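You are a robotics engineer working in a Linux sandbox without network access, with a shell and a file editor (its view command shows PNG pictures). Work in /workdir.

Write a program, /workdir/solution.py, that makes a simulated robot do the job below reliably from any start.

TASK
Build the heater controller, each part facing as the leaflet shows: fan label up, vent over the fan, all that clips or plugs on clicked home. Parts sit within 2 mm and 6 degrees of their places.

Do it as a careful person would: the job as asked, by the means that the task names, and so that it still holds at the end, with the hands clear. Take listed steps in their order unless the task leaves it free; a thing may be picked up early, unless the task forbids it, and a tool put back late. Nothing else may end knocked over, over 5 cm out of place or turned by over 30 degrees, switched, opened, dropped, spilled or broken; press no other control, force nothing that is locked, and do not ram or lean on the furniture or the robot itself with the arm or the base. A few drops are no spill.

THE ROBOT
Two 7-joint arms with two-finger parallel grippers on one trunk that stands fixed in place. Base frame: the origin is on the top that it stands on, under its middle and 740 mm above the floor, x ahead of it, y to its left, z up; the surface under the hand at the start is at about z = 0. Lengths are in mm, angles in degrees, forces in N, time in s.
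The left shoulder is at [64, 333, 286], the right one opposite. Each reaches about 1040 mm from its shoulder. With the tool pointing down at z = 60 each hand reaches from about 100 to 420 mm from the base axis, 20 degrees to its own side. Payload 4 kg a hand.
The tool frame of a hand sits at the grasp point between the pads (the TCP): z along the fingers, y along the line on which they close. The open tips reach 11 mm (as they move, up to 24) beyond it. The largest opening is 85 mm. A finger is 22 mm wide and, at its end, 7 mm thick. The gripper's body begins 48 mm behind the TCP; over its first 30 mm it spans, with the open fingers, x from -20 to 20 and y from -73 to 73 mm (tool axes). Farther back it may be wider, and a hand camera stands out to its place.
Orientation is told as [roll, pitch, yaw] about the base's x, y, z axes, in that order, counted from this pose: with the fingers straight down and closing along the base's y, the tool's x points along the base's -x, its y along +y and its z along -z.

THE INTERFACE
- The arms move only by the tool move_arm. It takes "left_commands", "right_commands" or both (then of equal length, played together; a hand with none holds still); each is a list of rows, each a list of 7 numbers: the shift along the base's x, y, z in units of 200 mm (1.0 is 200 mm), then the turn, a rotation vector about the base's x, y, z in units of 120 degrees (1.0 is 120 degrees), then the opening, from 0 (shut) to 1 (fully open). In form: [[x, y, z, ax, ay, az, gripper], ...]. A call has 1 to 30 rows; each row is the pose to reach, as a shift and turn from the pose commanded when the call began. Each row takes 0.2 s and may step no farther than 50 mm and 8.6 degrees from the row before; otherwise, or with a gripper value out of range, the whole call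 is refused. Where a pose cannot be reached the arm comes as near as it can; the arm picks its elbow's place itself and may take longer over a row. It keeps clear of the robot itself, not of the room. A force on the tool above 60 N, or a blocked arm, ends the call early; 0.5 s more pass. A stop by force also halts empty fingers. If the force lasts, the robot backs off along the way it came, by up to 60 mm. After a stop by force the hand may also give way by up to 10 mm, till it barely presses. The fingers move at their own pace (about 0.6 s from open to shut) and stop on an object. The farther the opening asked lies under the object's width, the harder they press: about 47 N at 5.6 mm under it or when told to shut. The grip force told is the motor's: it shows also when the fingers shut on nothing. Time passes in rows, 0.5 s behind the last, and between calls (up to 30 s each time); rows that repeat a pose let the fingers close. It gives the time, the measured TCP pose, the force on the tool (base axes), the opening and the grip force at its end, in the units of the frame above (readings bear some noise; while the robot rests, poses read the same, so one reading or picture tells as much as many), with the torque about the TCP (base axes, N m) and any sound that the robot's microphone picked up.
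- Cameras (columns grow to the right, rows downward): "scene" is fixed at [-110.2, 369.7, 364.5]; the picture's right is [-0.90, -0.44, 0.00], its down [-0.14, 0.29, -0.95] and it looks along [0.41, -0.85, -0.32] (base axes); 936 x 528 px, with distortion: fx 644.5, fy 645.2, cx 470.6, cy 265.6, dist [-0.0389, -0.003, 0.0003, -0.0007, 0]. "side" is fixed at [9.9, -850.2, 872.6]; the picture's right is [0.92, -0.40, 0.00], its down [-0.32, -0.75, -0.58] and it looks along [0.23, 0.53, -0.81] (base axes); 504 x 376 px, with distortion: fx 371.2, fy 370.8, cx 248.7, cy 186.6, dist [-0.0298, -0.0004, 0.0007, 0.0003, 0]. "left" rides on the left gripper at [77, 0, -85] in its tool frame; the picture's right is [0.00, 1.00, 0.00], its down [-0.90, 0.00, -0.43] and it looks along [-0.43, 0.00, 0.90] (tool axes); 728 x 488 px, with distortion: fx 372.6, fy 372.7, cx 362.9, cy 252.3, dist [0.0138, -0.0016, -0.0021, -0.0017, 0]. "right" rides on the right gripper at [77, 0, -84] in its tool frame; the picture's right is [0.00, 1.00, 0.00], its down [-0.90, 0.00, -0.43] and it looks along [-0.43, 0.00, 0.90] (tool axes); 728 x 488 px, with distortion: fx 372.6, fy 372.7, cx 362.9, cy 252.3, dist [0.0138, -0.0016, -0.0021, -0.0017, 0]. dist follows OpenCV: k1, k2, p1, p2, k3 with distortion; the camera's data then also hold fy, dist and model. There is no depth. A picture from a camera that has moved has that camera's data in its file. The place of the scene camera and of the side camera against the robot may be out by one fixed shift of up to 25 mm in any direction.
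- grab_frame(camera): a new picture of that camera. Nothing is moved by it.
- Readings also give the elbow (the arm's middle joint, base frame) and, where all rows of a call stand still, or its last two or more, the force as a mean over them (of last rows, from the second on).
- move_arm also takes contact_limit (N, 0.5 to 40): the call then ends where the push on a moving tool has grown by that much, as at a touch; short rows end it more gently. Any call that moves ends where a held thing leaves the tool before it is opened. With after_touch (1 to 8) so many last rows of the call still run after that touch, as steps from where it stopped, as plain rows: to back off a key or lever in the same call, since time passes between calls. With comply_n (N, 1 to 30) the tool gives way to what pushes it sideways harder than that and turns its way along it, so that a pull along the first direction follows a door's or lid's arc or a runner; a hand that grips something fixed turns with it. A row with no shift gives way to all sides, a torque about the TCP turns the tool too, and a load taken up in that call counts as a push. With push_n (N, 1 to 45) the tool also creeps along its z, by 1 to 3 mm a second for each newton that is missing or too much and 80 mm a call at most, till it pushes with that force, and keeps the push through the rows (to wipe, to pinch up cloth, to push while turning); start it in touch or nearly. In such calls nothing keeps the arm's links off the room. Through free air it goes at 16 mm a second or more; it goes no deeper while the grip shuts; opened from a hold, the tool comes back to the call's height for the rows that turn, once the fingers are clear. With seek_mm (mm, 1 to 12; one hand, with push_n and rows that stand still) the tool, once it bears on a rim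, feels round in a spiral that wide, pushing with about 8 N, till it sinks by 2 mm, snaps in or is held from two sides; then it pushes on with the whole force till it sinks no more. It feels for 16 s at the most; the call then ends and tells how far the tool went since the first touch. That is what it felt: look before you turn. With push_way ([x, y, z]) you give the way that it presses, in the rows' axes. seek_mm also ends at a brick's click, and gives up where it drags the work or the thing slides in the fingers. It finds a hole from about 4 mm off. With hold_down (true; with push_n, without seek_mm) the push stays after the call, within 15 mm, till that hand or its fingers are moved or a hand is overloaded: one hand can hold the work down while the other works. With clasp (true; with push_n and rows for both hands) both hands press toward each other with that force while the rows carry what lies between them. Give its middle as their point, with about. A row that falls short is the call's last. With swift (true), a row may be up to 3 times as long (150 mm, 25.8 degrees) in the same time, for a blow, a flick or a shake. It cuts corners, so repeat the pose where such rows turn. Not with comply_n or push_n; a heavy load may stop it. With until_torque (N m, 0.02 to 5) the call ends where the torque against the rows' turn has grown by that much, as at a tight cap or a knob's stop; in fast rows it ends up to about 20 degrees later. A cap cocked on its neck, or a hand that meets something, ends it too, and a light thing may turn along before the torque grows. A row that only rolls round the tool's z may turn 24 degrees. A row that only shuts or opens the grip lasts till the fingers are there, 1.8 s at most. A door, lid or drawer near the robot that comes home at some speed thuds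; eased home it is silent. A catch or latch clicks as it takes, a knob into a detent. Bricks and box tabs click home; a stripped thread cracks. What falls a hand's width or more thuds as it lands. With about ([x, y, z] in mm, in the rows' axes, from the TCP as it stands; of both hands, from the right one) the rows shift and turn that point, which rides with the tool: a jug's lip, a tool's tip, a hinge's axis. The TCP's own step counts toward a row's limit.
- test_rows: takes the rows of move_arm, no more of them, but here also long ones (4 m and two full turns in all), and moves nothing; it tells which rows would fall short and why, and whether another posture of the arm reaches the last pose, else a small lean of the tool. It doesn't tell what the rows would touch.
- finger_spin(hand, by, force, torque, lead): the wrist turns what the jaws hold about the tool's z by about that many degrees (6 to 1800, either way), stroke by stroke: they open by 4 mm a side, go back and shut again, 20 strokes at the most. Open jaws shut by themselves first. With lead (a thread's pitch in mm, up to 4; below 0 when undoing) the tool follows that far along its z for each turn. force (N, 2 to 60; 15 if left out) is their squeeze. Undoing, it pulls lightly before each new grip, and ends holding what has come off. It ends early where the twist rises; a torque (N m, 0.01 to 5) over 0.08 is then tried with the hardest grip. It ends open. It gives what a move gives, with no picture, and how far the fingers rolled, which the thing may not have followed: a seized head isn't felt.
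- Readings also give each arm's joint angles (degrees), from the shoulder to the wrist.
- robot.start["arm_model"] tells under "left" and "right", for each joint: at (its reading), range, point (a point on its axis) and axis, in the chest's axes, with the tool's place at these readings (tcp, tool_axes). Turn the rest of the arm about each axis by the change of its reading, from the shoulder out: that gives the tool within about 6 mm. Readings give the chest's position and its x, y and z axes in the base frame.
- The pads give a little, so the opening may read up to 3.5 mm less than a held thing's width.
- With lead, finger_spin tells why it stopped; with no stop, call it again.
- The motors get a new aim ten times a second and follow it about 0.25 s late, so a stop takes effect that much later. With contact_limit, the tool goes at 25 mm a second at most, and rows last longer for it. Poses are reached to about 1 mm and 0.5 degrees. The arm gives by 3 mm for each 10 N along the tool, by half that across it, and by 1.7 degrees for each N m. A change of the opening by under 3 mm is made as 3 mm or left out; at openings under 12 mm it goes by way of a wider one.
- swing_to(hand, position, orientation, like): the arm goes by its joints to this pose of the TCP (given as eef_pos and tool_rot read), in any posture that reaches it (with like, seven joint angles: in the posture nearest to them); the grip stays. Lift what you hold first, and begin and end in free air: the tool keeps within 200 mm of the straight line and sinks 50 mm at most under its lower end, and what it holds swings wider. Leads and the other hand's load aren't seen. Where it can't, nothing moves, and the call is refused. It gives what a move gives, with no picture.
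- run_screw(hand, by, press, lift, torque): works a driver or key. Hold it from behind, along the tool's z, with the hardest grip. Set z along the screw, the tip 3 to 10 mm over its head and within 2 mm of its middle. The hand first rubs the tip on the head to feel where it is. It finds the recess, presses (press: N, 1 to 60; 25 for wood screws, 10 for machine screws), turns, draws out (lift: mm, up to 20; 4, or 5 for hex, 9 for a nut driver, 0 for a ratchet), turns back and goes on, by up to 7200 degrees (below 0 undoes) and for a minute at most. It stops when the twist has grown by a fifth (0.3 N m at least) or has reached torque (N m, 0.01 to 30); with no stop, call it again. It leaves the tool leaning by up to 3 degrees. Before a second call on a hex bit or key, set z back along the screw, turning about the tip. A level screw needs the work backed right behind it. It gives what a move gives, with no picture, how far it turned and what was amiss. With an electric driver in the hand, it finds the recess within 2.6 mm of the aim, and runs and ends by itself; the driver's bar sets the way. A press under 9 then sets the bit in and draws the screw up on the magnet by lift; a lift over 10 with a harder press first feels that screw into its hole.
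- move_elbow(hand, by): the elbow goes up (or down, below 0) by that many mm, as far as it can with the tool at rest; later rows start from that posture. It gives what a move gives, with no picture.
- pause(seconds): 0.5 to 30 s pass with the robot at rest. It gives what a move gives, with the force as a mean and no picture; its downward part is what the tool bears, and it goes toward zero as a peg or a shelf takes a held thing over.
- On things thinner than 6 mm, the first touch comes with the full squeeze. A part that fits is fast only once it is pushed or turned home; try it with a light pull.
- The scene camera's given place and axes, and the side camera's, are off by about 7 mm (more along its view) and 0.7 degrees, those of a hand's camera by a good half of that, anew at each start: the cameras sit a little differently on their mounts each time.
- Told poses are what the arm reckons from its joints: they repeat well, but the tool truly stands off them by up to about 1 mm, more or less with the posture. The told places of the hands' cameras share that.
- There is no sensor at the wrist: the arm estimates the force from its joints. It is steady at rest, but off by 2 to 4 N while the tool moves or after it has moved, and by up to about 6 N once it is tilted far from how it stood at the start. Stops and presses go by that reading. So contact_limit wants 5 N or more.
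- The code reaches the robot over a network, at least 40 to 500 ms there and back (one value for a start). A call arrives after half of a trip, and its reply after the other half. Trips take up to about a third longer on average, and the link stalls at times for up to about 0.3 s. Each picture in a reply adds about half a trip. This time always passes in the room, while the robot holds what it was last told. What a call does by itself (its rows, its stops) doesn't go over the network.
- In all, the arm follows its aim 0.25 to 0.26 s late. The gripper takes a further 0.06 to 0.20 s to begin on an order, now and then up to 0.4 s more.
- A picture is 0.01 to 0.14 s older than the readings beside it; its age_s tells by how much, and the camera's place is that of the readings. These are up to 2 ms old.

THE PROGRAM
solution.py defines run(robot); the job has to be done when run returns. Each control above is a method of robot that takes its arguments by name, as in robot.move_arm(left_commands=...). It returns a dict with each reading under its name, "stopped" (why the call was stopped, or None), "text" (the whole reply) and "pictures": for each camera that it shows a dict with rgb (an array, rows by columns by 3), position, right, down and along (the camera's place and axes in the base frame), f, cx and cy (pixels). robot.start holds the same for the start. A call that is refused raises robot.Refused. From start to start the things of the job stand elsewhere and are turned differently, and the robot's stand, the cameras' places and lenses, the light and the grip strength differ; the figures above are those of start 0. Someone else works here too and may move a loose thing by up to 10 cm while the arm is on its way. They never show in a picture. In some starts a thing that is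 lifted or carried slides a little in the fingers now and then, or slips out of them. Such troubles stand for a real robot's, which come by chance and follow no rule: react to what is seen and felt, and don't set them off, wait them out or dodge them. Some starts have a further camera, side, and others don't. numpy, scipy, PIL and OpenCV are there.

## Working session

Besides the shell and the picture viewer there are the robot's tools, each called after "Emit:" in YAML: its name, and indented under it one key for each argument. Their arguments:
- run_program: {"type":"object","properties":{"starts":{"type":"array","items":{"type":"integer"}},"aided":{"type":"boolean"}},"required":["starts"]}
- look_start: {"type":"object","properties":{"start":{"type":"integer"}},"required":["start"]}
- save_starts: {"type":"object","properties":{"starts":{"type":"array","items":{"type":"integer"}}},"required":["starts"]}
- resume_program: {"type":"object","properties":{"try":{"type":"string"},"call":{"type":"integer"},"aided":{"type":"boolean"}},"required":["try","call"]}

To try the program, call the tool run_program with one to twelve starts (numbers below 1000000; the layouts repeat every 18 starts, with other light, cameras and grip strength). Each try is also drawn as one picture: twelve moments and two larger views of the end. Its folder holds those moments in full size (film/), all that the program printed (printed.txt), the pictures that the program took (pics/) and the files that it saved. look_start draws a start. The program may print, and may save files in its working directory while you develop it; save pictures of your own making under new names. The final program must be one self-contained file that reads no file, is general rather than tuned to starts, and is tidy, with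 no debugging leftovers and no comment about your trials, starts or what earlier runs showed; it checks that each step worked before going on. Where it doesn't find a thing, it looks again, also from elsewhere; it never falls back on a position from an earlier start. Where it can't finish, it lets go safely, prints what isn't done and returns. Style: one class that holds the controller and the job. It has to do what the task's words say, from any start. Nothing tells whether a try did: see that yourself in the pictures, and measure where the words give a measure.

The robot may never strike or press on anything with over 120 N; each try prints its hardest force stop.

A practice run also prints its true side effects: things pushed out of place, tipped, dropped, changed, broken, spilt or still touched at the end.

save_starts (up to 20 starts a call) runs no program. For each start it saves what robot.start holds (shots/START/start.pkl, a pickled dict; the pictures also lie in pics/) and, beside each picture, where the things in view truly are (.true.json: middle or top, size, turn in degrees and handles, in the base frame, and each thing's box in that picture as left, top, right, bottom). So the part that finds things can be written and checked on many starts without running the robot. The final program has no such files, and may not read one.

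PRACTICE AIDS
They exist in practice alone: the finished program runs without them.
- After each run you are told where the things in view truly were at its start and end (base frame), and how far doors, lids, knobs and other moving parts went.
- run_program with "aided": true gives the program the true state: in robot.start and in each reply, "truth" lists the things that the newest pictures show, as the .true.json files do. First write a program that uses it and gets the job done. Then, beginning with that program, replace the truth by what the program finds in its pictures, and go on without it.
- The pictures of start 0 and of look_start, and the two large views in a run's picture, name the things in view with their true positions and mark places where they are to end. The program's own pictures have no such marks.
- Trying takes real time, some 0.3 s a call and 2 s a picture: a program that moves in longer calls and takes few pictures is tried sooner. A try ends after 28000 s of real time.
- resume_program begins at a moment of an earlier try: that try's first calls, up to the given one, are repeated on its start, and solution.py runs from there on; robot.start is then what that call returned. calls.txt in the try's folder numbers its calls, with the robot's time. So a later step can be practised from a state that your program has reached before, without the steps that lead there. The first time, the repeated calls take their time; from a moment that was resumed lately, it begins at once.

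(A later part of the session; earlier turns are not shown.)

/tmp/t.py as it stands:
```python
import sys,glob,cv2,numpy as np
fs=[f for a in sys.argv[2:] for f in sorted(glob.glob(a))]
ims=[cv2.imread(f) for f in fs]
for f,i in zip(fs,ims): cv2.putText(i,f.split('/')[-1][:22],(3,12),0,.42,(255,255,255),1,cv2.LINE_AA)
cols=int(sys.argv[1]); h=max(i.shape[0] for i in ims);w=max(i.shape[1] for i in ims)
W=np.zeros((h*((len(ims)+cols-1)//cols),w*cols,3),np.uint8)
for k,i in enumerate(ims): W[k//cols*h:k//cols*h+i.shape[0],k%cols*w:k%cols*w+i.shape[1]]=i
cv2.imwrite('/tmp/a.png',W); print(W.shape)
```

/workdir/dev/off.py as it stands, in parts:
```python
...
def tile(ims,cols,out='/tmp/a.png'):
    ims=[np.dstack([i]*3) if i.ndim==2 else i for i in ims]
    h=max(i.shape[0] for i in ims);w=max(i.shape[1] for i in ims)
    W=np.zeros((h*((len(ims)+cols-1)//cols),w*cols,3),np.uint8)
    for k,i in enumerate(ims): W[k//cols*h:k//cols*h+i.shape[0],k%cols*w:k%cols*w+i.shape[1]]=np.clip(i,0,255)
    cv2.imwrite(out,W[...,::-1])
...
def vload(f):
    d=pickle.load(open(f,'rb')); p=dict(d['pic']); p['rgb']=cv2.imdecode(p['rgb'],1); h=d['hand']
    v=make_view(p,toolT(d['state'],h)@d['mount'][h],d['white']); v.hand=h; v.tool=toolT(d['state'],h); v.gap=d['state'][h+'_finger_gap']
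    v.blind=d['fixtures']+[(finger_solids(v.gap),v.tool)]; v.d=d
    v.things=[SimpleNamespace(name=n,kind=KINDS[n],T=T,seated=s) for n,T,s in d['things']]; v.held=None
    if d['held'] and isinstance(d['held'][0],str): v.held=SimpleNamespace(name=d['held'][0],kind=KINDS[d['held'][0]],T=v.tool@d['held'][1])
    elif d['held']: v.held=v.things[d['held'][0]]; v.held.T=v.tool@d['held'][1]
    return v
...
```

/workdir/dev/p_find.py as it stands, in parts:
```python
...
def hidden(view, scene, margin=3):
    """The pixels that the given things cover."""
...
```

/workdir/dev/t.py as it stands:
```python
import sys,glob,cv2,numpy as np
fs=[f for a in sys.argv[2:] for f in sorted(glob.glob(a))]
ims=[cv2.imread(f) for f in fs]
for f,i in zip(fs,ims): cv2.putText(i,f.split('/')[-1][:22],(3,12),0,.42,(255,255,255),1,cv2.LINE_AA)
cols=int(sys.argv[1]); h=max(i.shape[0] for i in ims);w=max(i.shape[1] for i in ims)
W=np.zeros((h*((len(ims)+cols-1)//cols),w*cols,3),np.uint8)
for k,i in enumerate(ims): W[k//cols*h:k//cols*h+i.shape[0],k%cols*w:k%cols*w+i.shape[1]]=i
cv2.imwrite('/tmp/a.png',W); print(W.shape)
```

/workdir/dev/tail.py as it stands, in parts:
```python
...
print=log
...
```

```bash
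cd /workdir && cat dev/p_vision.py; cat dev/sum.py dev/off.py
```

```text
# ---------------------------------------------------------------- geometry

def pose(R=None, t=(0, 0, 0)):
    T = np.eye(4)
    if R is not None:
        T[:3, :3] = R
    T[:3, 3] = t
    return T


def turn(axis, degrees):
    vector = np.eye(3)['xyz'.index(axis)] if isinstance(axis, str) else np.asarray(axis, float)
    return pose(cv2.Rodrigues(vector * np.radians(degrees))[0])


def shift(x=0.0, y=0.0, z=0.0):
    return pose(t=(x, y, z))


def inverse(T):
    return pose(T[:3, :3].T, -T[:3, :3].T @ T[:3, 3])


def apply(T, points):
    return np.asarray(points, float) @ T[:3, :3].T + T[:3, 3]


def rotation_vector(R):
    return Rotation.from_matrix(R[:3, :3]).as_rotvec(degrees=True)


def twist(x):
    """A small motion: a shift in mm and a rotation vector in degrees."""
    return pose(cv2.Rodrigues(np.radians(np.asarray(x[3:], float)))[0], x[:3])


def nudged(T, x):
    """A pose moved by a small motion about its own origin, in the base's axes."""
    return shift(*T[:3, 3]) @ twist(x) @ pose(T[:3, :3])


def apart(A, B):
    """Distance and angle between two poses."""
    return (np.linalg.norm(A[:3, 3] - B[:3, 3]),
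            np.linalg.norm(rotation_vector(A[:3, :3].T @ B[:3, :3])))


def heading(v):
    return np.degrees(np.arctan2(v[1], v[0]))


def wrap(degrees):
    return (degrees + 180.0) % 360.0 - 180.0


# ---------------------------------------------------------------- pictures

def told_camera(picture):
    return pose(np.array([picture['right'], picture['down'], picture['along']]).T, picture['position'])


def make_view(picture, camera, white=None):
    """A pinhole picture, balanced so that the bench has its nominal colour."""
    K = np.array([[picture['f'], 0, picture['cx']], [0, picture['fy'], picture['cy']], [0, 0, 1]])
    rgb = np.asarray(picture['rgb'])
    maps = cv2.initUndistortRectifyMap(K, np.asarray(picture['dist'], float), None, K,
                                       rgb.shape[1::-1], cv2.CV_32FC1)
    rgb = cv2.remap(rgb, *maps, cv2.INTER_CUBIC, borderMode=cv2.BORDER_REPLICATE).astype(np.float32)
    r, g, b = rgb[::4, ::4].reshape(-1, 3).T
    bench = (g > 1.1 * r) & (g < 1.6 * r) & (g > 1.04 * b) & (g < 1.45 * b) & (g > 60)
    if white is None or bench.mean() > 0.08:
        seen = np.median([r[bench], g[bench], b[bench]], axis=1) if bench.any() else COLOURS[0]
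        white = (COLOURS[0] / seen).astype(np.float32)
    rgb = cv2.GaussianBlur(rgb * white, (0, 0), 0.6)
    tint = rgb[..., ::2] - rgb[..., 1:2] * np.float32(COLOURS[0, ::2] / COLOURS[0, 1])
    bench = (np.linalg.norm(tint, axis=2) < 0.1 * rgb[..., 1] + 1.5) & (rgb[..., 1] > 22)
    return SimpleNamespace(K=K, T=camera, rgb=rgb, white=white, feature=rgb @ FEATURES, bench=bench,
                           size=np.array(rgb.shape[1::-1]), blind=[])


def project(view, points):
    c = apply(inverse(view.T), points)
    return c[..., :2] / np.maximum(c[..., 2:], 1e-3) * view.K[[0, 1], [0, 1]] + view.K[:2, 2]


def rays(view, pixels):
    n = (np.asarray(pixels, float) - view.K[:2, 2]) / view.K[[0, 1], [0, 1]]
    return np.concatenate([n, np.ones(n.shape[:-1] + (1,))], -1) @ view.T[:3, :3].T


def on_level(view, pixels, z):
    d = rays(view, pixels)
    return view.T[:3, 3] + d * (z - view.T[2, 3]) / np.minimum(d[..., 2:], -1e-3)


def in_picture(view, pixels, border=2):
    return ((pixels >= border) & (pixels <= view.size - 1 - border)).all(-1)


def sample(image, pixels):
    """Bilinear values of a picture at any array of pixel positions."""
    flat = np.asarray(pixels, np.float32).reshape(-1, 2)
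    rows = np.resize(flat, (len(flat) // 1024 + 1, 1024, 2))
    values = cv2.remap(image, rows, None, cv2.INTER_LINEAR, borderMode=cv2.BORDER_REPLICATE)
    return values.reshape((-1,) + image.shape[2:])[:len(flat)].reshape(pixels.shape[:-1] + image.shape[2:])


def cast(solids, T, origin, directions):
    """Where rays first meet a model: depth, material, and the height of the surface normal."""
    o = apply(inverse(T), origin)
    d = (directions @ T[:3, :3]).astype(np.float32)
    d[np.abs(d) < 1e-7] = 1e-7
    centre, half = (solids[:, :3] - o).astype(np.float32), solids[:, 3:6].astype(np.float32)
    middle = [centre[:, k, None] / d[:, k] for k in range(3)]
    spread = [half[:, k, None] / np.abs(d[:, k]) for k in range(3)]
    round_ = solids[:, 6] > 0
    if round_.any():
        c, a = centre[round_], (d[:, :2] ** 2).sum(1)
        miss = (c[:, :1] * d[:, 1] - c[:, 1:2] * d[:, 0]) ** 2 / a
        depth = (half[round_, :1] ** 2 - miss) / a
        middle[0][round_] = middle[1][round_] = c[:, :2] @ d[:, :2].T / a
        spread[0][round_] = spread[1][round_] = np.sign(depth) * np.sqrt(np.abs(depth))
    enter = np.array([m - s for m, s in zip(middle, spread)])
    near = enter.max(0)
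    far = np.minimum(np.minimum(middle[0] + spread[0], middle[1] + spread[1]), middle[2] + spread[2])
    near[(near > far) | (near <= 0)] = np.inf
    first, ray = near.argmin(0), np.arange(len(d))
    depth = near[first, ray]
    axis = enter[:, first, ray].argmax(0)
    normal = -np.eye(3)[axis] * np.sign(d)
    curved = round_[first] & (axis < 2) & np.isfinite(depth)
    normal[curved, :2] = ((d[curved, :2] * depth[curved, None] - centre[first[curved], :2])
                          / half[first[curved], :1])
    return depth, solids[first, 7].astype(int), normal @ T[2, :3]


def render(view, scene, pixels):
    """For each pixel: depth, material (0 is the bench), whether it faces up, and the thing's index."""
    d = rays(view, pixels)
    depth = np.full(len(d), np.inf)
    material, up, owner = np.zeros(len(d), int), np.ones(len(d), bool), np.full(len(d), -1)
    for index, (solids, T) in enumerate(list(scene) + view.blind):
        outline = apply(T, corners(solids))
        near = np.arange(len(d))
        if apply(inverse(view.T), outline)[:, 2].min() > 1:
            outline = project(view, outline)
            near = np.flatnonzero(((pixels >= outline.min(0)) & (pixels <= outline.max(0))).all(1))
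        if len(near):
            t, m, nz = cast(solids, T, view.T[:3, 3], d[near])
            won = t < depth[near]
            k = near[won]
            depth[k], material[k], up[k], owner[k] = t[won], m[won], nz[won] > 0.6, index
    return depth, material, up, owner


def bounds(solids):
    return (solids[:, :3] - solids[:, 3:6]).min(0), (solids[:, :3] + solids[:, 3:6]).max(0)


def corners(solids):
    low, high = bounds(solids)
    return np.where(CUBE > 0, high, low)


def edge_points(solids, eye, spacing):
    """Points on a model's edges and outlines as seen from eye: solid, unit position, tangent."""
    index, unit, tangent = [], [], []

    def line(k, at, axis):
        n = int(min(2 * solids[k, 3 + axis] / spacing, 50))
        points = np.tile(np.asarray(at, float), (n, 1))
        points[:, axis] = (2 * np.arange(n) + 1.0) / max(n, 1) - 1
        index.append(np.full(n, k))
        unit.append(points * np.where(np.arange(3) == axis, 0.92, 1))
        tangent.append(np.tile(np.eye(3)[axis], (n, 1)))

    for k, s in enumerate(solids):
        levels = (1, -1) if s[5] > 0.2 else (1,)
        if s[6]:
            a = np.linspace(0, 2 * np.pi, max(10, int(2 * np.pi * s[3] / spacing)), endpoint=False)
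            for z in levels:
                index.append(np.full(len(a), k))
                unit.append(np.c_[np.cos(a), np.sin(a), np.full(len(a), z)])
                tangent.append(np.c_[-np.sin(a), np.cos(a), 0 * a])
            v = eye[:2] - s[:2]
            if np.linalg.norm(v) > s[3]:
                for side in (1, -1):
                    a = np.arctan2(v[1], v[0]) + side * np.arccos(s[3] / np.linalg.norm(v))
                    line(k, (np.cos(a), np.sin(a), 0), 2)
        else:
            for side in (1, -1):
                for z in levels:
                    line(k, (0, side, z), 0)
                    line(k, (side, 0, z), 1)
                line(k, (side, 1, 0), 2)
                line(k, (side, -1, 0), 2)
    return np.concatenate(index), np.concatenate(unit), np.concatenate(tangent)


def predict_edges(view, solids, T, others=(), shades=SHADES):
    """The visible edge points of a model, each with the colour step expected across it."""
    eye = apply(inverse(T), view.T[:3, 3])
    spacing = max(1.0, 3.0 * np.linalg.norm(eye) / view.K[0, 0])
    index, unit, tangent = edge_points(solids, eye, spacing)
    points = solids[index, :3] + unit * solids[index, 3:6]
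    at = project(view, apply(T, points))
    along = project(view, apply(T, points + 0.1 * tangent)) - at
    along /= np.linalg.norm(along, axis=1, keepdims=True) + 1e-9
    normal = along[:, ::-1] * [1, -1]
    scene = [(solids, T)] + list(others)
    distance = apply(inverse(view.T) @ T, points)[:, 2]
    keep = np.flatnonzero(in_picture(view, at, 4) & (distance > 10))
    keep = keep[render(view, scene, at[keep])[0] > distance[keep] - 0.4]
    probes = at[keep] + np.array([-1.1, -0.1, 0.1, 1.1])[:, None, None] * normal[keep]
    _, material, up, _ = (a.reshape(4, -1) for a in render(view, scene, probes.reshape(-1, 2)))
    shade = 2 * material + up
    step = shades[shade[2]] - shades[shade[1]]
    contrast = np.linalg.norm(step, axis=1)
    good = ((shade[0] == shade[1]) & (shade[2] == shade[3]) & (contrast > 6)
            & (material != UNKNOWN).all(0))
    keep = keep[good]
    return SimpleNamespace(view=view, points=points[keep], normal=normal[keep], contrast=contrast[good],
                           step=step[good] / contrast[good, None], index=index[keep], unit=unit[keep])


def match_edges(edges, T, reach):
    """Look along each edge point's normal for its colour step; store where it is and how sure."""
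    view, normal = edges.view, edges.normal
    at = project(view, apply(T, edges.points))
    offsets = np.arange(-reach - 1.0, reach + 1.01, 0.5)
    line = at[:, None] + offsets[:, None] * normal[:, None]
    sideways = (normal[:, ::-1] * [1, -1])[:, None]
    profile = sum(sample(view.feature, line + k * sideways) for k in (-1, 0, 1)) / 3
    profile = np.einsum('nsc,nc->ns', profile, edges.step)
    slope, offsets = profile[:, 3:] - profile[:, :-3], offsets[:-3] + 0.75
    inner = slope[:, 1:-1]
    peak = (inner >= slope[:, :-2]) & (inner >= slope[:, 2:])
    best = (peak * inner * np.exp(-(offsets[1:-1] / reach) ** 2)).argmax(1) + 1
    row = np.arange(len(best))
    a, b, c = slope[row, best - 1], slope[row, best], slope[row, best + 1]
    fraction = np.clip(0.5 * (a - c) / np.minimum(a - 2 * b + c, -1e-6), -0.5, 0.5)
    edges.found = (at * normal).sum(1) + offsets[best] + 0.5 * fraction
    edges.weight = peak[row, best - 1] * np.clip((b - 2.0) / np.minimum(0.3 * edges.contrast + 2, 14), 0, 1)


def edge_error(edges, T):
    return (project(edges.view, apply(T, edges.points)) * edges.normal).sum(1) - edges.found


def seen_shades(view, solids, T, others):
    """The colours that a model's faces and their background have in a picture, shadows and all."""
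    pixels, _ = patch(view, solids, T, 2000)
    _, material, up, _ = render(view, [(solids, T)] + list(others), pixels)
    shades, shade = SHADES.copy(), 2 * material + up
    for k in np.flatnonzero(np.bincount(shade) > 11):
        shades[k] = np.median(view.feature[pixels[shade == k, 1], pixels[shade == k, 0]], axis=0)
    return shades


def refine(view, solids, T, others=(), reaches=(8, 4, 2.5), free=ON_BENCH, shaded=False):
    """Fit a model's pose to its edges. Gives the pose and the share of its edges that were found."""
    for reach in reaches:
        edges = predict_edges(view, solids, T, others, seen_shades(view, solids, T, others) if shaded else SHADES)
        if len(edges.points) < 8:
            return T, 0.0
        match_edges(edges, T, reach)
        x, error = robust_solve(lambda x, edges=edges, T=T: edge_error(edges, nudged(T, x @ free)), len(free),
                                edges.weight, np.geomspace(0.6 * reach, 0.25 * reach, 4))
        T = nudged(T, x @ free)
    return T, float(np.mean(edges.weight * np.exp(-0.5 * (error / 0.9) ** 2)))


def robust_solve(errors, count, weight, scales, stiffness=0.02):
    """Reweighted least squares on a linearised problem; gives the solution and its errors."""
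    start = errors(np.zeros(count))
    J = np.array([errors(0.1 * e) - start for e in np.eye(count)]).T / 0.1
    x = np.zeros(count)
    for scale in np.repeat(scales, 2):
        w = weight / (1 + ((start + J @ x) / scale) ** 2) ** 2
        x = -np.linalg.solve(J.T @ (J * w[:, None]) + np.eye(count) * stiffness, J.T @ (w * start))
    return x, start + J @ x
import sys,glob,re
for d in sorted(glob.glob(f'/workdir/runs/{sys.argv[1]}_*'),key=lambda d:int(re.findall(r'\d+',d)[-1])):
    out=[]; 
    for l in open(d+'/log.txt'):
        if l.startswith('=='): out.append(' '+l[3:6])
        elif 'PLAN' in l and 'stage' in l: out.append('>')
        elif l.startswith('  push'): out.append('!' if 'snap' in l or 'click' in l else '.')
        elif 'TROUBLE' in l: out.append('[T:'+l.strip()[8:].replace('the ','').replace('it ','')[:46]+']')
        elif 'left the tool' in l: out.append('[DROP]')
        elif 'NOTICED' in l: out.append('[N:'+' '.join(l.split()[0:1]+l.split()[2:4])+']')
        elif 'SHORT' in l: out.append('[short]')
        elif l.startswith('   elbow'): out.append('e')
        elif l.startswith('END') or 'Error' in l and not l.startswith(' '): out.append(' '+l.strip()[:90])
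    print(d.split('_')[-1],''.join(out)[:int(sys.argv[2]) if len(sys.argv)>2 else 900])
import sys,glob,pickle,json,time
exec(''.join(open('dev/p_%s.py'%n).read() for n in ('head','parts','vision','find','hand')))
NAMES={'controller base':'base','controller board':'board','cooling fan':'fan','power module':'power','humidity sensor':'sensor','board spacer':'spacer'}
def truth(l):
    out=[]
    for f in glob.glob(f'shots/{l%18}/pics/*.true.json'):
        for t in json.load(open(f))['things']:
            if not any(t['name']==o['name'] and np.allclose(t['centre'],o['centre'],atol=2) for o in out): out.append(t)
    return out
if 0:
    import collections
    print(collections.Counter(t['name'] for l in range(18) for t in truth(l)))
    for l in range(18):
        s=pickle.load(open(f'shots/{l}/start.pkl','rb'))
        print(l,s['left_eef_pos'],s['left_tool_rot'][2],s['right_eef_pos'],s['right_tool_rot'][2],list(s['pictures']),[np.round(s['pictures'][c]['position']).tolist() for c in ('scene','side') if c in s['pictures']])
NOM=twist(np.r_[77,0,-84.5,-19.983,-20.003,88.43])
STARTS=[0,1,2,3,4,6,8,10,12,14]
def toolT(rd,h): return pose(Rotation.from_euler('xyz',rd[h+'_tool_rot'],degrees=True).as_matrix()@np.diag([-1.,1,-1]),rd[h+'_eef_pos'])
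def told(p): return pose(np.array([p['right'],p['down'],p['along']]).T,p['position'])
def tile(ims,cols,out='/tmp/a.png'):
    ims=[np.dstack([i]*3) if i.ndim==2 else i for i in ims]
    h=max(i.shape[0] for i in ims);w=max(i.shape[1] for i in ims)
    W=np.zeros((h*((len(ims)+cols-1)//cols),w*cols,3),np.uint8)
    for k,i in enumerate(ims): W[k//cols*h:k//cols*h+i.shape[0],k%cols*w:k%cols*w+i.shape[1]]=np.clip(i,0,255)
    cv2.imwrite(out,W[...,::-1])
def raw(n):
    s=pickle.load(open(f'shots/{n}/start.pkl','rb')); out=[]
    for h in('left','right'):
        for f in sorted(glob.glob(f'runs/006_start{n}/sv_{h}?.pkl')):
            p=pickle.load(open(f,'rb')); out.append((h,p,p['reading']))
    for c,p in s['pictures'].items(): out.append((c,p,s))
    return out

_P=np.array(sum([rod('unknown',100,0,340,60,y) for y in(330,-330)],[])+rod('unknown',96,0,62)+rod('unknown',72,62,92)+box('unknown',184,56,88,114,-15),float)
def fingers(g): return np.array(sum([box('unknown',24,16,-30,13,0,s*(g/2+7))+box('unknown',34,44,-90,-22,0,s*(g/2+16)) for s in (1,-1)],[]))
def views(n,hands_only=True):
    out=[]
    for c,p,rd in raw(n):
        if c not in('left','right') and hands_only: continue
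        v=make_view(p,told(p)); v.hand=c; v.blind=[(POSTS,np.eye(4))]
        if c in('left','right'): v.tool=toolT(rd,c); v.T=v.tool@NOM; v.gap=rd[c+'_finger_gap']
        if c in('left','right'): v.blind.append((finger_solids(rd[c+'_finger_gap']),toolT(rd,c)))
        out.append(v)
    return out

def alike(kind,T,ref):
    """T turned by the kind's symmetry to be nearest to ref"""
    c=[T@turn('z',a) for a in (np.arange(kind.turns)*360/kind.turns if kind.turns else np.arange(0,360,2))]
    return min(c,key=lambda c:-np.trace(c[:3,:3].T@ref[:3,:3]))
def things_of(n,V):
    D=sorted(pickle.load(open(f'/tmp/det{n}.pkl','rb')),key=lambda d:-d[0]); C=[]
    for s,name,T,iv in D:
        if s<.4: continue
        k=KINDS[name]; m=middle_of(k.solids,T)
        for c in C:
            if np.linalg.norm(c.m-m)<28:
                if c.name==name:
                    T=alike(k,T,c.T)
                    if apart(T,c.T)[1]<15: c.sightings.append((s,V[iv],T))
                break
        else: C.append(SimpleNamespace(name=name,kind=k,m=m,T=T,sightings=[(s,V[iv],T)]))
    out=[]
    for name,k in KINDS.items(): out+=[c for c in C if c.name==name][:max(1,len(k.seats))]
    return out

def vload(f):
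    d=pickle.load(open(f,'rb')); p=dict(d['pic']); p['rgb']=cv2.imdecode(p['rgb'],1); h=d['hand']
    v=make_view(p,toolT(d['state'],h)@d['mount'][h],d['white']); v.hand=h; v.tool=toolT(d['state'],h); v.gap=d['state'][h+'_finger_gap']
    v.blind=d['fixtures']+[(finger_solids(v.gap),v.tool)]; v.d=d
    v.things=[SimpleNamespace(name=n,kind=KINDS[n],T=T,seated=s) for n,T,s in d['things']]; v.held=None
    if d['held'] and isinstance(d['held'][0],str): v.held=SimpleNamespace(name=d['held'][0],kind=KINDS[d['held'][0]],T=v.tool@d['held'][1])
    elif d['held']: v.held=v.things[d['held'][0]]; v.held.T=v.tool@d['held'][1]
    return v
def others_of(v,th): return [(t.kind.solids,t.T) for t in v.things if t is not th]
def draw(v,solids,T,others,size=420,pad=25,shades=None):
    c=project(v,apply(T,corners(solids))); lo=np.clip(c.min(0)-pad,0,v.size-20).astype(int); hi=np.clip(c.max(0)+pad,lo+19,v.size).astype(int)
    s=size/max(hi-lo)
    im=cv2.resize(np.clip(v.rgb[lo[1]:hi[1],lo[0]:hi[0]],0,255).astype(np.uint8),None,fx=s,fy=s,interpolation=cv2.INTER_CUBIC)
    try:
        e=predict_edges(v,solids,T,others,*([] if shades is None else [shades])); at=project(v,apply(T,e.points)); match_edges(e,T,2.5); er=edge_error(e,T)
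        for p,w,r in zip(at,e.weight,er):
            q=(p-lo+.5)*s-.5; cv2.circle(im,(int(q[0]*16),int(q[1]*16)),16,(0,255,255) if w>.5 and abs(r)<.7 else (255,0,255) if w>.5 else (255,255,0),-1,cv2.LINE_AA,4)
    except Exception as ex: print(ex)
    return im
np.set_printoptions(suppress=True,precision=2,linewidth=200)
```

```bash
cd /workdir && python3 dev/sum.py 012 2000; sed -n '/== radio/,$p' runs/012_start7/log.txt | cut -c1-220 | head -120
```

```text
start0  spae. spa. spae.. spa.. boa. cli! cli! cli! cli! rel>.>.ee.! rel>[T:there is no free way for left hand]e>ee.e>e.ee.! rade! plu>e.e! fan.. senee.. powe.. hooeee.! dise! knoee! knoe! END t 1342.0 real 2344 calls 1028
start1  spae. spa. spa. spa. boa. cli! cli! cli! cli! rel>ee..! rel>.>e..! rad! plu>.e! fan.. sene.. powe.. hoo! dise! kno! knoe! END t 1049.5 real 1912 calls 860
start2  spa. spa. spa[T:no way to take there][T:no way to take there][T:no way to take there][T:no way to take there][T:no way to take there][T:no way to take there][T:no way to take there][T:no way to take there][T:no way to take there][T:no way to take there][T:no way to take there][T:no way to take there][T:no way to take there][T:no way to take there][T:no way to take there][T:no way to take there] RuntimeError: the spacer: no way to take it there END t 142.5 real 697 calls 590
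start3  spa. spa. spae[T:no way to take there][T:no way to take there][T:no way to take there][T:no way to take there][T:no way to take there][T:no way to take there][T:no way to take there][T:no way to take there][T:no way to take there][T:no way to take there][T:no way to take there][T:no way to take there][T:no way to take there][T:no way to take there][T:no way to take there][T:no way to take there] RuntimeError: the spacer: no way to take it there END t 159.0 real 717 calls 494
start5  spae. spa. spa. spae. boae. cli! cli! cli! cli! rel>e.e.! rel>.>e[T:something lies near free spot][N:v45 relay 0.73]>ee.e[T:has slid in fingers]e.! rad.! plu>.! fan.. sen.. pow[N:v68 power 0.74].. hooee.! dis.! kno! knoe! END t 1081.2 real 2152 calls 958
start7  spae. spa. spae[T:has slid in fingers].. spa. boa. cli..! cli! cli.! clie! rel>e..! rel>.e>e.e! rad>ee..! plue>e.e>ee.e! fan.. sen.. pow TimeoutError: dev limit END t 1339.1 real 2402 calls 859
start8  spa. spae. spa. spa. boa. cli! clie[T:has slid in fingers].! cli! cli! rel>ee.e! rel>e.e! rade! plu>.! fan.. sen[DROP][T:right arm was stopped: stopped in row 5 (right][N:v61 sensor 0.72]>ee... pow.. hoo.! dise! kno! kno! END t 1084.7 real 1769 calls 940
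start9  spa. spa. spae. spae. boa. clie[N:v24 fan 0.54]! cli! cli[N:v31 fan 0.51]! cli! rel>[T:fingers did not close on it][N:v39 relay 0.76]>[N:v40 fan 0.51]>[N:v42 fan 0.54][T:something lies near free spot].>e.e! rel>.>e.e! rade.. plu>.! fan.. sene.. pow[DROP][T:right arm was stopped: stopped in row 5 (right][N:v71 power 0.75].. hoo! dise! kno! kno! END t 1321.3 real 2306 calls 956
== radio #555 t=878.5 real=1319
 PLAN #556 radio left dir=270 tilt=51 cost=9.5 stage roll 0 [152. 276.  34.] -> [305. -80.  34.]
   elbow left t=894.8 [-28.2, 44.4, -7.2, 136.4, -16.6, 48.8, 174.4]
  v52 refit radio s=0.62 d [-0.68 -1.22  0.  ] -2.6 z 0.0
   elbow left t=914.9 [25.3, 54.2, -8.6, 94.9, -47.3, 62.0, 143.2]
  v53 staged radio slide=0.0 q=0.76 gap 18.2
  push 4.4:0 2.7:1 0.4:1 -0.2:4 -0.2:9 | left [-0.57 -0.24  0.  ] [ 1. -0.  1.]
 PLAN #584 radio left dir=270 tilt=0 cost=0.7 direct spin 0 [292. -90.  35.] -> [271.  76.  52.]
  v54 refit radio s=0.75 d [-0.4  -0.17  0.  ] 0.14 z 0.0
  v55 held radio slide=-0.5 q=0.72 gap 18.2
  v55 refit assembly s=0.70 d [-0.27 -0.04 -0.41] 0.06 z -0.75
  v55 refit board s=0.59 d [-0.28 -0.1   0.  ] 0.0 z 14.25
  push [-0.09  0.06] 7.0:1 5.2:2 2.1:1 1.6:5 1.4:11 1.4:16 1.3:21 1.2:26 | left [ 0.61 -0.94  1.45] [0. 0. 0.]
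  v56 refit assembly s=0.67 d [0.6  0.13 0.17] -0.07 z -0.58
  v56 seated radio q=0.76 a=0.81 [0.17 0.24 0.  ] 0.2
  push 3.8:0 0.9:8 0.9:12 0.8:18 0.7:23 0.6:28(-3,3) 0.5:33(-2,4) -0.5:36(-3,3)<snap> | left [ 0.09 -0.26 -0.26] [1. 0. 2.]
== plug #629 t=989.7 real=1564
   elbow left t=1000.9 [-63.1, 13.6, 34.0, 101.9, -8.4, 67.1, 50.3]
 PLAN #634 plug right dir=90 tilt=39 cost=13.2 stage roll 0 [453. 315.  27.] -> [ 316. -103.   27.]
  v57 refit plug s=0.70 d [-0.81 -0.3   0.  ] 0.7 z 6.0
   elbow right t=1038.7 [23.3, 38.9, 22.2, 136.7, 98.1, -53.3, -6.4]
  v58 staged plug slide=0.5 q=0.73 gap 22.1
  push 5.0:0 2.9:-1 0.5:-1 -0.4:1 -0.4:7 | left [-0.38  1.39  0.5 ] [ 1. -1. -1.]
   elbow right t=1060.2 [21.3, 15.1, 46.3, 102.4, 168.0, -67.2, -76.4]
 PLAN #665 plug left dir=270 tilt=45 cost=8.5 stage roll -90 [311. -75.  26.] -> [ 157. -161.   27.]
   elbow left t=1072.7 [37.3, 41.2, -5.8, 137.2, 36.0, -41.2, 3.0]
  v59 refit plug s=0.61 d [-0.24  0.45  0.  ] 0.2 z 6.0
   elbow left t=1095.8 [94.4, 58.8, -11.8, 77.4, 47.0, 80.2, 33.2]
  v60 staged plug slide=0.5 q=0.71 gap 22.1
  push 5.0:1 2.4:1 0.6:2 0.6:6 | left [0.24 0.6  0.82] [-1. -1.  1.]
 PLAN #693 plug left dir=270 tilt=0 cost=1.4 direct spin 0 [ 174. -154.   37.] -> [276.  54.  54.]
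   elbow left t=1112.9 [68.5, 40.8, -13.3, 93.5, 12.4, 46.9, 72.8]
  v61 refit plug s=0.61 d [-0.95 -0.16  0.  ] -0.26 z 0.0
  v62 held plug slide=-1.4 q=0.52 gap 22.1
  v62 refit assembly s=0.71 d [ 0.28 -0.17 -0.29] -0.05 z -0.87
  v62 refit board s=0.59 d [-0.08 -0.15  0.  ] 0.06 z 14.13
  push [ 0.3  -0.26] 7.8:2 6.4:6 5.7:10 5.4:13 5.0:18 3.8:21(-3,3) 3.3:25 -0.3:22<snap> | left [ 0.4  -0.66 -0.33] [-0.  0.  2.]
  v63 refit assembly s=0.71 d [ 0.35 -0.11  0.16] -0.11 z -0.71
  v63 seated plug q=0.67 a=0.91 [ 0.44 -0.59  0.  ] 0.1
== fan #726 t=1154.0 real=1775
 PLAN #727 fan left dir=90 tilt=0 cost=0.2 direct spin 180 [151.  78.  32.] -> [303.   1.  36.]
  v64 refit fan s=0.73 d [-0.5  -0.35  0.  ] 0.35 z 0.0
  v65 held fan slide=-0.1 q=0.54 gap 39.9
  v65 refit assembly s=0.64 d [-0.34 -0.11  1.14] 0.11 z 0.43
  push [ 0.6  -0.07] 6.9:1 5.2:1 3.2:1 0.2:4 0.1:8 0.1:15(-1,4) 0.1:16 -0.0:22(-4,2) -0.1:29(-2,5) | left [ 0.7  -0.67 -0.03] [0. 1. 2.]
  v66 refit assembly s=0.64 d [ 0.68 -0.26 -0.35] -0.15 z 0.08
  v66 seated fan q=0.54 a=0.86 [ 0.33 -0.25  0.  ] -0.1
  push 4.2:-0 -0.4:3 -0.5:8 -0.5:12 -0.5:17 -0.5:21(-2,4) -0.6:28(-3,4) -0.6:32(-2,5) -0.6:36(-3,4) -0.6:40(-4,5) -0.6:44(-4,5) -0.7:48(-4,6) -0.7:54(-4,6) | left [ 0.48 -0.25 -0.41] [ 1. -0.  1.]
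== sensor #780 t=1225.8 real=2018
 PLAN #781 sensor left dir=270 tilt=-18 cost=4.5 direct spin 0 [ 121. -263.   35.] -> [248. -26.  40.]
  v67 refit sensor s=0.81 d [-0.51 -0.71  0.  ] 0.53 z 0.0
  v68 held sensor slide=0.2 q=0.70 gap 24.1
  v68 refit assembly s=0.67 d [ 0.65 -0.67  0.01] -0.01 z 0.08
  push [ 0.35 -0.4 ] 7.6:0 5.2:0 4.5:4 0.6:1 0.1:4 0.0:10 -0.1:14 -0.1:19(-3,3) -0.1:23 -0.2:27 | left [-0.55 -0.2   0.02] [0. 2. 3.]
  v69 refit assembly s=0.67 d [-0.24 -0.79 -0.08] 0.17 z 0.0
  v69 seated sensor q=0.86 a=0.95 [-0.49 -0.25  0.  ] -0.1
  push 3.8:0 0.5:5 0.4:9 0.4:14 0.3:18 0.2:23(-3,3) 0.1:28(-3,4) 0.1:32(-2,5) -0.0:38(-2,5) -0.1:43(-3,5) -0.1:47(-3,5) -0.2:52(-3,5) | left [ 0.7  -0.38  0.48] [-0. -2.  2.]
== power #833 t=1299.7 real=2330
 PLAN #834 power left dir=90 tilt=12 cost=2.8 direct spin 180 [115. -46.  34.] -> [248.  16.  39.]
  v70 refit power s=0.76 d [-0.07 -0.77  0.  ] 0.1 z 0.0
  v71 held power slide=0.2 q=0.47 gap 34.0
  v71 refit assembly s=0.53 d [ 0.16 -0.61 -0.  ] 0.23 z -0.0
Traceback (most recent call last):
  File "solution.py", line 1633, in run
    try: b.build()
         ~~~~~~~^^
  File "solution.py", line 1532, in build
    self.fit(name, seat)
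    ~~~~~~~~^^^^^^^^^^^^
  File "solution.py", line 1604, in fit
    super().fit(name,seat)
    ~~~~~~~~~~~^^^^^^^^^^^
  File "solution.py", line 1517, in fit
    self.bring(name, seat)
    ~~~~~~~~~~^^^^^^^^^^^^
  File "solution.py", line 1505, in bring
    self.insert(plan, seat)
    ~~~~~~~~~~~^^^^^^^^^^^^
  File "solution.py", line 1434, in insert
    height, snapped, stuck = self.push(hand, goal, kind.entry, HELD if kind.snaps else SEATED)
                             ~~~~~~~~~^^^^^^^^^^^^^^^^^^^^^^^^^^^^^^^^^^^^^^^^^^^^^^^^^^^^^^^^
  File "solution.py", line 1607, in push
    try: return super().push(*a)
                ~~~~~~~~~~~~^^^^
  File "solution.py", line 1080, in push
    if not self.play(hand, [shift(*step) @ self.tool(hand)]):
           ~~~~~~~~~^^^^^^^^^^^^^^^^^^^^^^^^^^^^^^^^^^^^^^^^
  File "solution.py", line 990, in play
    self.state = self.robot.move_arm(**self.rows(hand, poses[first:first + 20]), **options)
                 ~~~~~~~~~~~~~~~~~~~^^^^^^^^^^^^^^^^^^^^^^^^^^^^^^^^^^^^^^^^^^^^^^^^^^^^^^^
  File "solution.py", line 1564, in g
    if _time.time()-T0>LIMIT: raise TimeoutError('dev limit')
                              ^^^^^^^^^^^^^^^^^^^^^^^^^^^^^^^
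TimeoutError: dev limit

END t 1339.1 real 2402 calls 859
```

```bash
cd /workdir && grep -n -B6 -A12 -E 'TROUBLE|NOTICED' runs/012_start5/log.txt | cut -c1-200 | head -110; cat runs/012_start5/printed.txt | head; ls runs/012_start5 | head -30
```

```text
97-  v42 staged relay slide=-0.4 q=0.52 gap 18.9
98-  push 5.5:0 2.7:-0 0.3:0 -0.2:4 -0.2:10 | left [-0.13  0.23 -0.1 ] [1. 2. 0.]
99- PLAN #411 relay right dir=90 tilt=-45 cost=8.0 stage roll 90 [ 211. -640.   26.] -> [ 176. -634.   29.]
100-  v43 refit relay s=0.73 d [ 0.95 -0.43  0.  ] 0.4 z 8.0
101-   elbow right t=488.9 [-121.6, 44.0, -17.1, 130.7, -58.1, 37.1, 163.9]
102-  v44 staged relay slide=0.0 q=0.00 gap 0.0
103:  TROUBLE something lies near the free spot
104:  v45 NOTICED relay 0.73 [ 185. -634.    8.] up [1. 0. 0.]
105- PLAN #431 relay right dir=90 tilt=-45 cost=8.0 stage roll 90 [ 156. -634.   26.] -> [ 203. -618.   29.]
106-   elbow right t=506.6 [-96.7, 42.7, 20.8, 129.5, -65.5, 61.5, -4.2]
107-  v46 refit relay s=0.58 d [-1.    0.44  0.  ] 1.36 z 8.0
108-   elbow right t=525.2 [3.0, 45.8, 33.9, 140.7, 78.0, 21.4, -174.5]
109-  v47 staged relay slide=-0.0 q=0.46 gap 19.2
110-  push 4.9:-1 2.8:-1 2.0:3 2.0:8 | left [-0.15  0.41  2.12] [0. 0. 0.]
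111- PLAN #458 relay right dir=90 tilt=0 cost=1.7 direct spin 0 [ 194. -633.   37.] -> [ 352. -442.   55.]
112-  v48 refit relay s=0.74 d [ 0.55 -0.13  0.  ] 0.72 z 0.0
113-   elbow right t=554.2 [-42.4, 24.9, -27.4, 127.6, 21.7, 31.9, 93.1]
114-  v49 held relay slide=1.5 q=0.36 gap 18.9
115:  TROUBLE it has slid in the fingers
116-   elbow right t=560.2 [-3.1, 28.6, -23.6, 125.6, 22.5, 29.8, 82.4]
117-  v50 staged relay slide=2.8 q=0.37 gap 18.9
118-  push 4.5:1 2.5:1 2.5:6 | left [ 0.7  -0.15  3.6 ] [-1.  0.  0.]
119- PLAN #487 relay right dir=270 tilt=0 cost=1.2 direct spin 0 [ 381. -244.   37.] -> [ 352. -442.   55.]
120-  v51 refit relay s=0.66 d [-0.25  0.87  0.  ] 0.97 z 0.0
121-  v52 held relay slide=0.1 q=0.52 gap 19.2
122-  v52 refit assembly s=0.68 d [ 0.15 -0.49 -0.68] -0.21 z -0.48
123-  v52 refit board s=0.71 d [ 0.03 -0.08  0.  ] 0.45 z 14.52
124-  push [-0.54 -0.18] 7.5:1 6.2:6 5.6:10 5.0:15 4.2:19 3.3:22 2.1:22 -0.2:24<snap> | left [-0.04 -0.28 -0.22] [-0. -1.  3.]
125-  v53 refit assembly s=0.71 d [-0.01 -1.41  0.56] 0.16 z 0.08
126-  v53 seated relay q=0.76 a=0.85 [-0.04  0.36  0.  ] -0.1
127-== radio #518 t=601.4 real=910
--
165-  v67 refit assembly s=0.59 d [ 0.65  0.36 -0.07] 0.18 z 0.13
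166-  v67 seated sensor q=0.79 a=0.98 [0.23 0.45 0.  ] 0.2
167-  push 4.2:-0 -0.7:0 -0.8:5 -0.9:10 -0.9:17(-4,2) -1.0:21 -1.0:27(-4,3) -1.1:31(-5,3) -1.1:35(-4,3) -1.2:40(-4,3) -1.2:45(-5,4) -1.1:52(-5,4) | left [ 0.28 -0.59 -0.66] [-1.  0.  1.]
168-== power #726 t=830.7 real=1562
169- PLAN #727 power right dir=90 tilt=-12 cost=2.3 direct spin 180 [ 206. -488.   34.] -> [ 331. -535.   39.]
170-  v68 refit power s=0.00 d [0.72 0.42 0.  ] 0.1 z 0.0
171:  v68 NOTICED power 0.74 [ 251. -408.    0.] up [0. 0. 1.]
172- PLAN #732 power right dir=90 tilt=-12 cost=2.9 direct spin 180 [ 253. -413.   34.] -> [ 331. -535.   39.]
173-  v69 refit power s=0.73 d [0.03 0.03 0.  ] -0.09 z 0.0
174-  v70 held power slide=-0.4 q=0.53 gap 33.9
175-  v70 refit assembly s=0.49 d [ 0.17 -0.17 -0.2 ] -0.01 z -0.08
176-  push [-0.16  0.65] 6.8:1 4.8:2 2.7:2 0.3:5 0.3:10 0.3:15 0.3:22 0.3:27 | left [0.54 0.45 0.27] [-1.  0.  2.]
177-  v71 refit assembly s=0.57 d [0.15 0.29 0.16] -0.07 z 0.08
178-  v71 seated power q=0.75 a=0.90 [0.26 0.19 0.  ] -0.1
179-  push 3.8:1 0.1:4 -0.0:10 -0.0:15 -0.1:20 -0.2:27 -0.2:32 -0.2:37(-4,3) -0.3:42(-3,3) -0.3:47(-4,4) -0.4:51(-3,4) | left [ 0.65 -0.05  0.06] [ 2. -1.  5.]
180-== hood #784 t=887.1 real=1721
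181- PLAN #785 hood right dir=0 tilt=0 cost=0.6 direct spin 0 [ 432. -807.   63.] -> [ 356. -481.   68.]
182-  v72 refit assembly s=0.54 d [ 0.08 -0.26 -0.03] 0.01 z 0.05
183-   elbow right t=901.3 [-46.3, 50.1, 12.4, 66.6, -10.4, 64.2, -122.6]
calls.txt
film
film.png
ground.pkl
log.txt
o009_spacer.png
o010_assembly.png
o010_held.png
o011_assembly.png
o011_seated.png
o012_spacer.png
o013_assembly.png
o013_held.png
o014_assembly.png
o014_seated.png
o015_spacer.png
o016_assembly.png
o016_held.png
o017_assembly.png
o017_seated.png
o018_spacer.png
o019_assembly.png
o019_held.png
o020_assembly.png
o020_seated.png
o021_board.png
o022_assembly.png
o022_held.png
o023_assembly.png
o023_seated.png
```

```bash
cd /workdir && grep -n -B4 -A5 -E 'TROUBLE|NOTICED' runs/012_start9/log.txt | cut -c1-200 | head -130; head -3 runs/012_start9/log.txt
```

```text
45-== clip #196 t=284.3 real=420
46- PLAN #197 clip right dir=15 tilt=-6 cost=1.6 direct spin 15 [254.  10.  28.] -> [ 300. -363.   46.]
47-   elbow right t=294.5 [50.8, 35.0, -17.5, 110.4, 20.2, 42.4, 23.7]
48-  v24 refit clip s=0.69 d [-1.55  1.26  0.  ] 0.0 z 0.05
49:  v24 NOTICED fan 0.54 [ 115. -204.   20.] up [1. 0. 0.]
50- PLAN #204 clip right dir=30 tilt=-6 cost=1.6 direct spin 0 [252.  11.  28.] -> [ 300. -363.   46.]
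51-  v25 refit clip s=0.68 d [-0.2  -0.21  0.  ] 0.0 z 0.05
52-  v26 held clip slide=-0.2 q=0.41 gap 12.9
53-  v26 refit assembly s=0.60 d [0.25 0.15 0.05] -0.1 z 0.35
54-  push [ 0.26 -0.02] 6.7:-1 4.1:-1 2.0:-1 0.3:0 0.2:4 -0.0:14 -0.9:17<snap> | left [ 0.56  0.38 -0.9 ] [ 0. -1.  0.]
--
64-  v30 seated clip q=0.73 a=0.84 [ 0.55 -0.35  0.  ] 0.0
65-== clip #264 t=385.8 real=565
66- PLAN #265 clip right dir=270 tilt=0 cost=0.5 direct spin 45 [ 449. -141.   29.] -> [ 309. -454.   46.]
67-  v31 refit clip s=0.65 d [-0.19  0.72  0.  ] 0.0 z 0.05
68:  v31 NOTICED fan 0.51 [ 307. -308.   20.] up [1. 0. 0.]
69- PLAN #270 clip right dir=270 tilt=0 cost=0.5 direct spin 45 [ 449. -140.   29.] -> [ 309. -454.   46.]
70-  v32 refit clip s=0.69 d [0.05 0.05 0.  ] 0.0 z 0.05
71-  v33 held clip slide=-0.1 q=0.43 gap 12.9
72-  v33 refit assembly s=0.65 d [-0.14 -0.28 -0.31] -0.04 z 0.15
73-  push [-0.08  0.65] 6.9:-0 4.8:-0 2.7:-1 0.8:5 0.7:12 0.6:17 -0.4:21<snap> | left [ 0.22  0.15 -0.3 ] [-1.  1.  2.]
--
83-  v37 seated clip q=0.76 a=0.89 [-0.34 -1.04  0.  ] 0.0
84-== relay #335 t=478.7 real=700
85- PLAN #336 relay right dir=270 tilt=0 cost=10.5 stage roll 0 [ 397. -326.   32.] -> [355. -47.  32.]
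86-  v38 refit relay s=0.68 d [0.01 0.76 0.  ] -1.16 z 8.0
87:  TROUBLE the fingers did not close on it
88:  v39 NOTICED relay 0.76 [ 396. -413.    8.] up [1. 0. 0.]
89- PLAN #353 relay right dir=270 tilt=0 cost=10.5 stage roll 0 [ 383. -412.   32.] -> [355. -47.  32.]
90-  v40 refit relay s=0.73 d [ 0.54 -0.49  0.  ] -1.61 z 8.0
91:  v40 NOTICED fan 0.51 [ 243. -212.   20.] up [1. 0. 0.]
92- PLAN #358 relay right dir=270 tilt=0 cost=10.5 stage roll 0 [ 383. -412.   32.] -> [355. -47.  32.]
93-  v41 refit relay s=0.73 d [-0.05 -0.05  0.  ] -0.23 z 8.0
94-  v42 staged relay slide=-0.6 q=0.50 gap 18.8
95:  v42 NOTICED fan 0.54 [ 429. -248.   20.] up [1. 0. 0.]
96:  TROUBLE something lies near the free spot
97-  v43 staged relay slide=-0.7 q=0.53 gap 18.8
98-  push 4.2:-0 2.4:1 0.3:1 -0.1:5 -0.1:10 | left [0.08 0.16 0.6 ] [ 0. -0.  1.]
99- PLAN #391 relay left dir=90 tilt=-45 cost=8.0 stage roll 90 [347. -61.  26.] -> [ 281. -130.   29.]
100-  v44 refit relay s=0.60 d [-0.05 -1.92  0.  ] -0.15 z 8.0
101-   elbow left t=608.3 [40.0, 43.4, -4.2, 123.9, 69.1, -36.6, -15.7]
--
175-== power #760 t=1085.8 real=1787
176- PLAN #761 power right dir=90 tilt=0 cost=1.0 direct spin 180 [ 126. -618.   33.] -> [ 262. -491.   39.]
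177-  v70 refit power s=0.75 d [ 0.09 -0.47  0.  ] 0.02 z 0.0
178-   #771 t=1099.0 {} [214.2, -558.4, 89.7] F [-0.1, -1.4, 1.4] gap 0.0 STOP: stopped in row 5 (right hand): the held thing left the tool; the commanded pose is now the measured one  
179:  TROUBLE the right arm was stopped: stopped in row 5 (right hand): the held thing left the tool; the commanded pose is now the measured one
180:  v71 NOTICED power 0.75 [ 162. -602.    0.] up [0. 0. 1.]
181- PLAN #778 power right dir=90 tilt=0 cost=1.0 direct spin 180 [ 162. -602.   33.] -> [ 262. -491.   39.]
182-  v72 refit power s=0.77 d [ 0.29 -0.01  0.  ] 0.44 z 0.0
183-  v73 held power slide=-0.4 q=0.60 gap 34.0
184-  v73 refit assembly s=0.54 d [ 0.6  -0.47 -0.12] -0.06 z 0.63
185-  push [-0.51  0.47] 7.7:-1 5.4:1 3.3:1 -0.6:1 -0.6:7 -0.7:15 -0.7:19 -0.7:27 | left [ 0.19 -0.13 -0.63] [-2. -3.  1.]
survey bas0.72 spa0.64 spa0.63 spa0.62 spa0.58 boa0.57 cli0.82 cli0.79 cli0.76 cli0.75 rel0.75 rel0.70 rad0.59 plu0.57 fan0.77 sen0.64 pow0.76 hoo0.53 dis0.70 kno0.85 kno0.83
{'left': array([ 1.41,  1.13,  5.3 ,  0.01,  0.28, -0.51]), 'right': array([ 1.14,  2.4 , -9.78, -0.01,  0.01,  0.28])}
== spacer #26 t=36.7 real=118
```

```bash
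cd /workdir && python3 dev/t.py 4 runs/012_start9/o0{24,31,40,42}_noticed.png runs/012_start9/o038_relay.png runs/012_start9/o039_noticed.png runs/012_start5/o049_held.png runs/012_start5/o050_held.png
```

```text
(840, 1680, 3)
```

View /tmp/a.png

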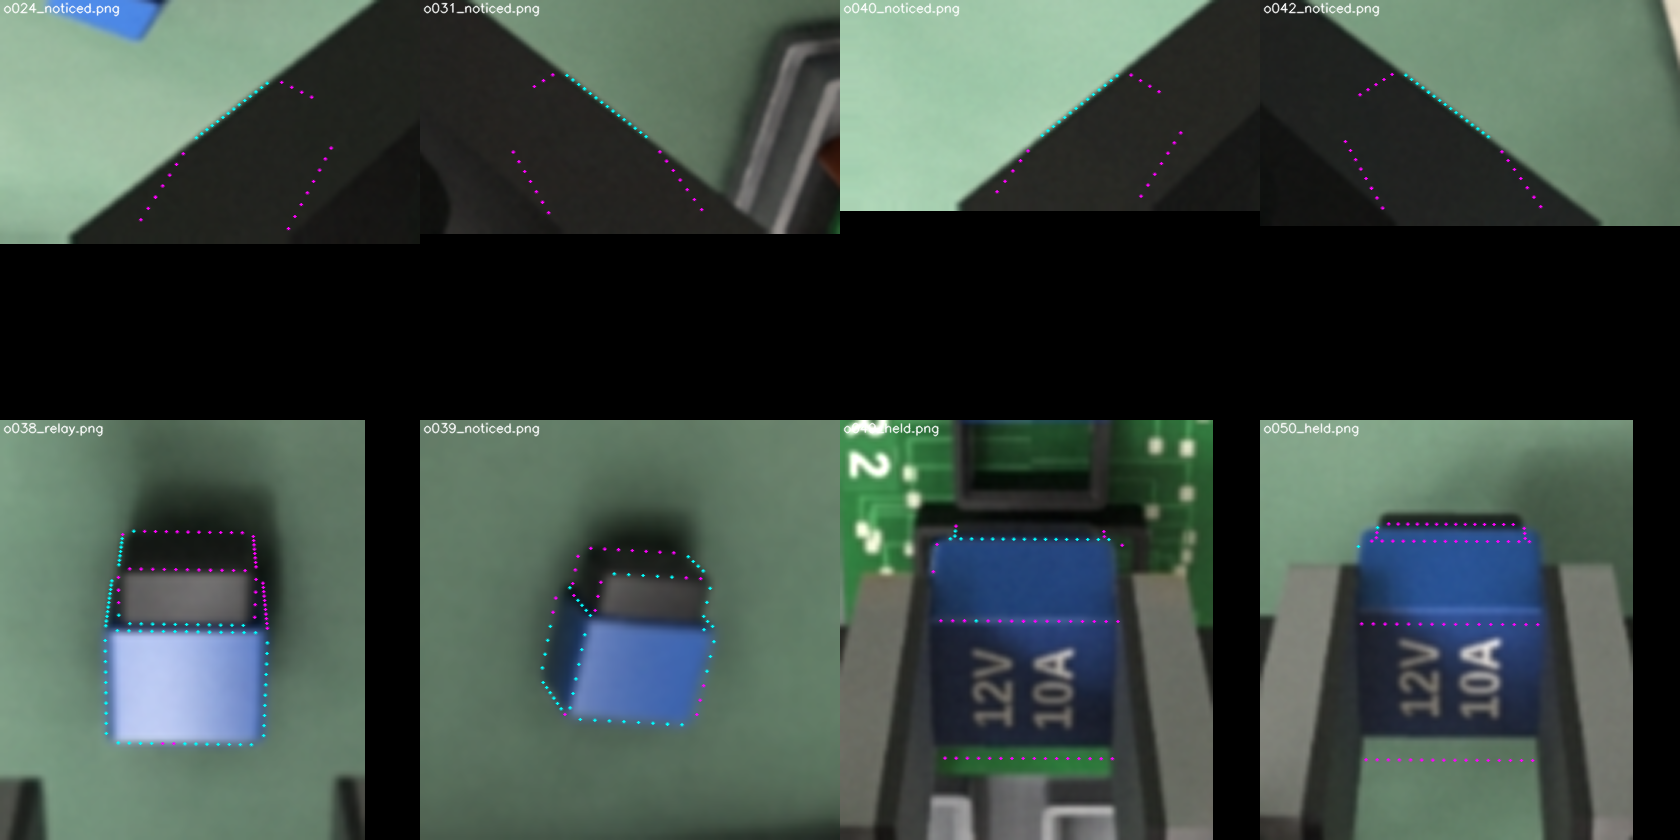

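```bash
cd /workdir && cat > /tmp/e.py <<'E'
exec(open('dev/off.py').read())
ims=[]
for f in ['runs/012_start9/v024.pkl','runs/012_start9/v039.pkl','runs/012_start9/v005.pkl','runs/012_start9/v073.pkl']:
    v=vload(f); m=hidden(v,v.blind,0); im=v.rgb.copy(); 
    e=cv2.morphologyEx(m.astype(np.uint8),cv2.MORPH_GRADIENT,np.ones((3,3),np.uint8))>0; im[e]=(255,0,0); ims.append(im); print(v.gap)
tile(ims,2)
E
python3 /tmp/e.py
```

```text
20.8
60.1
85.1
34.0
```

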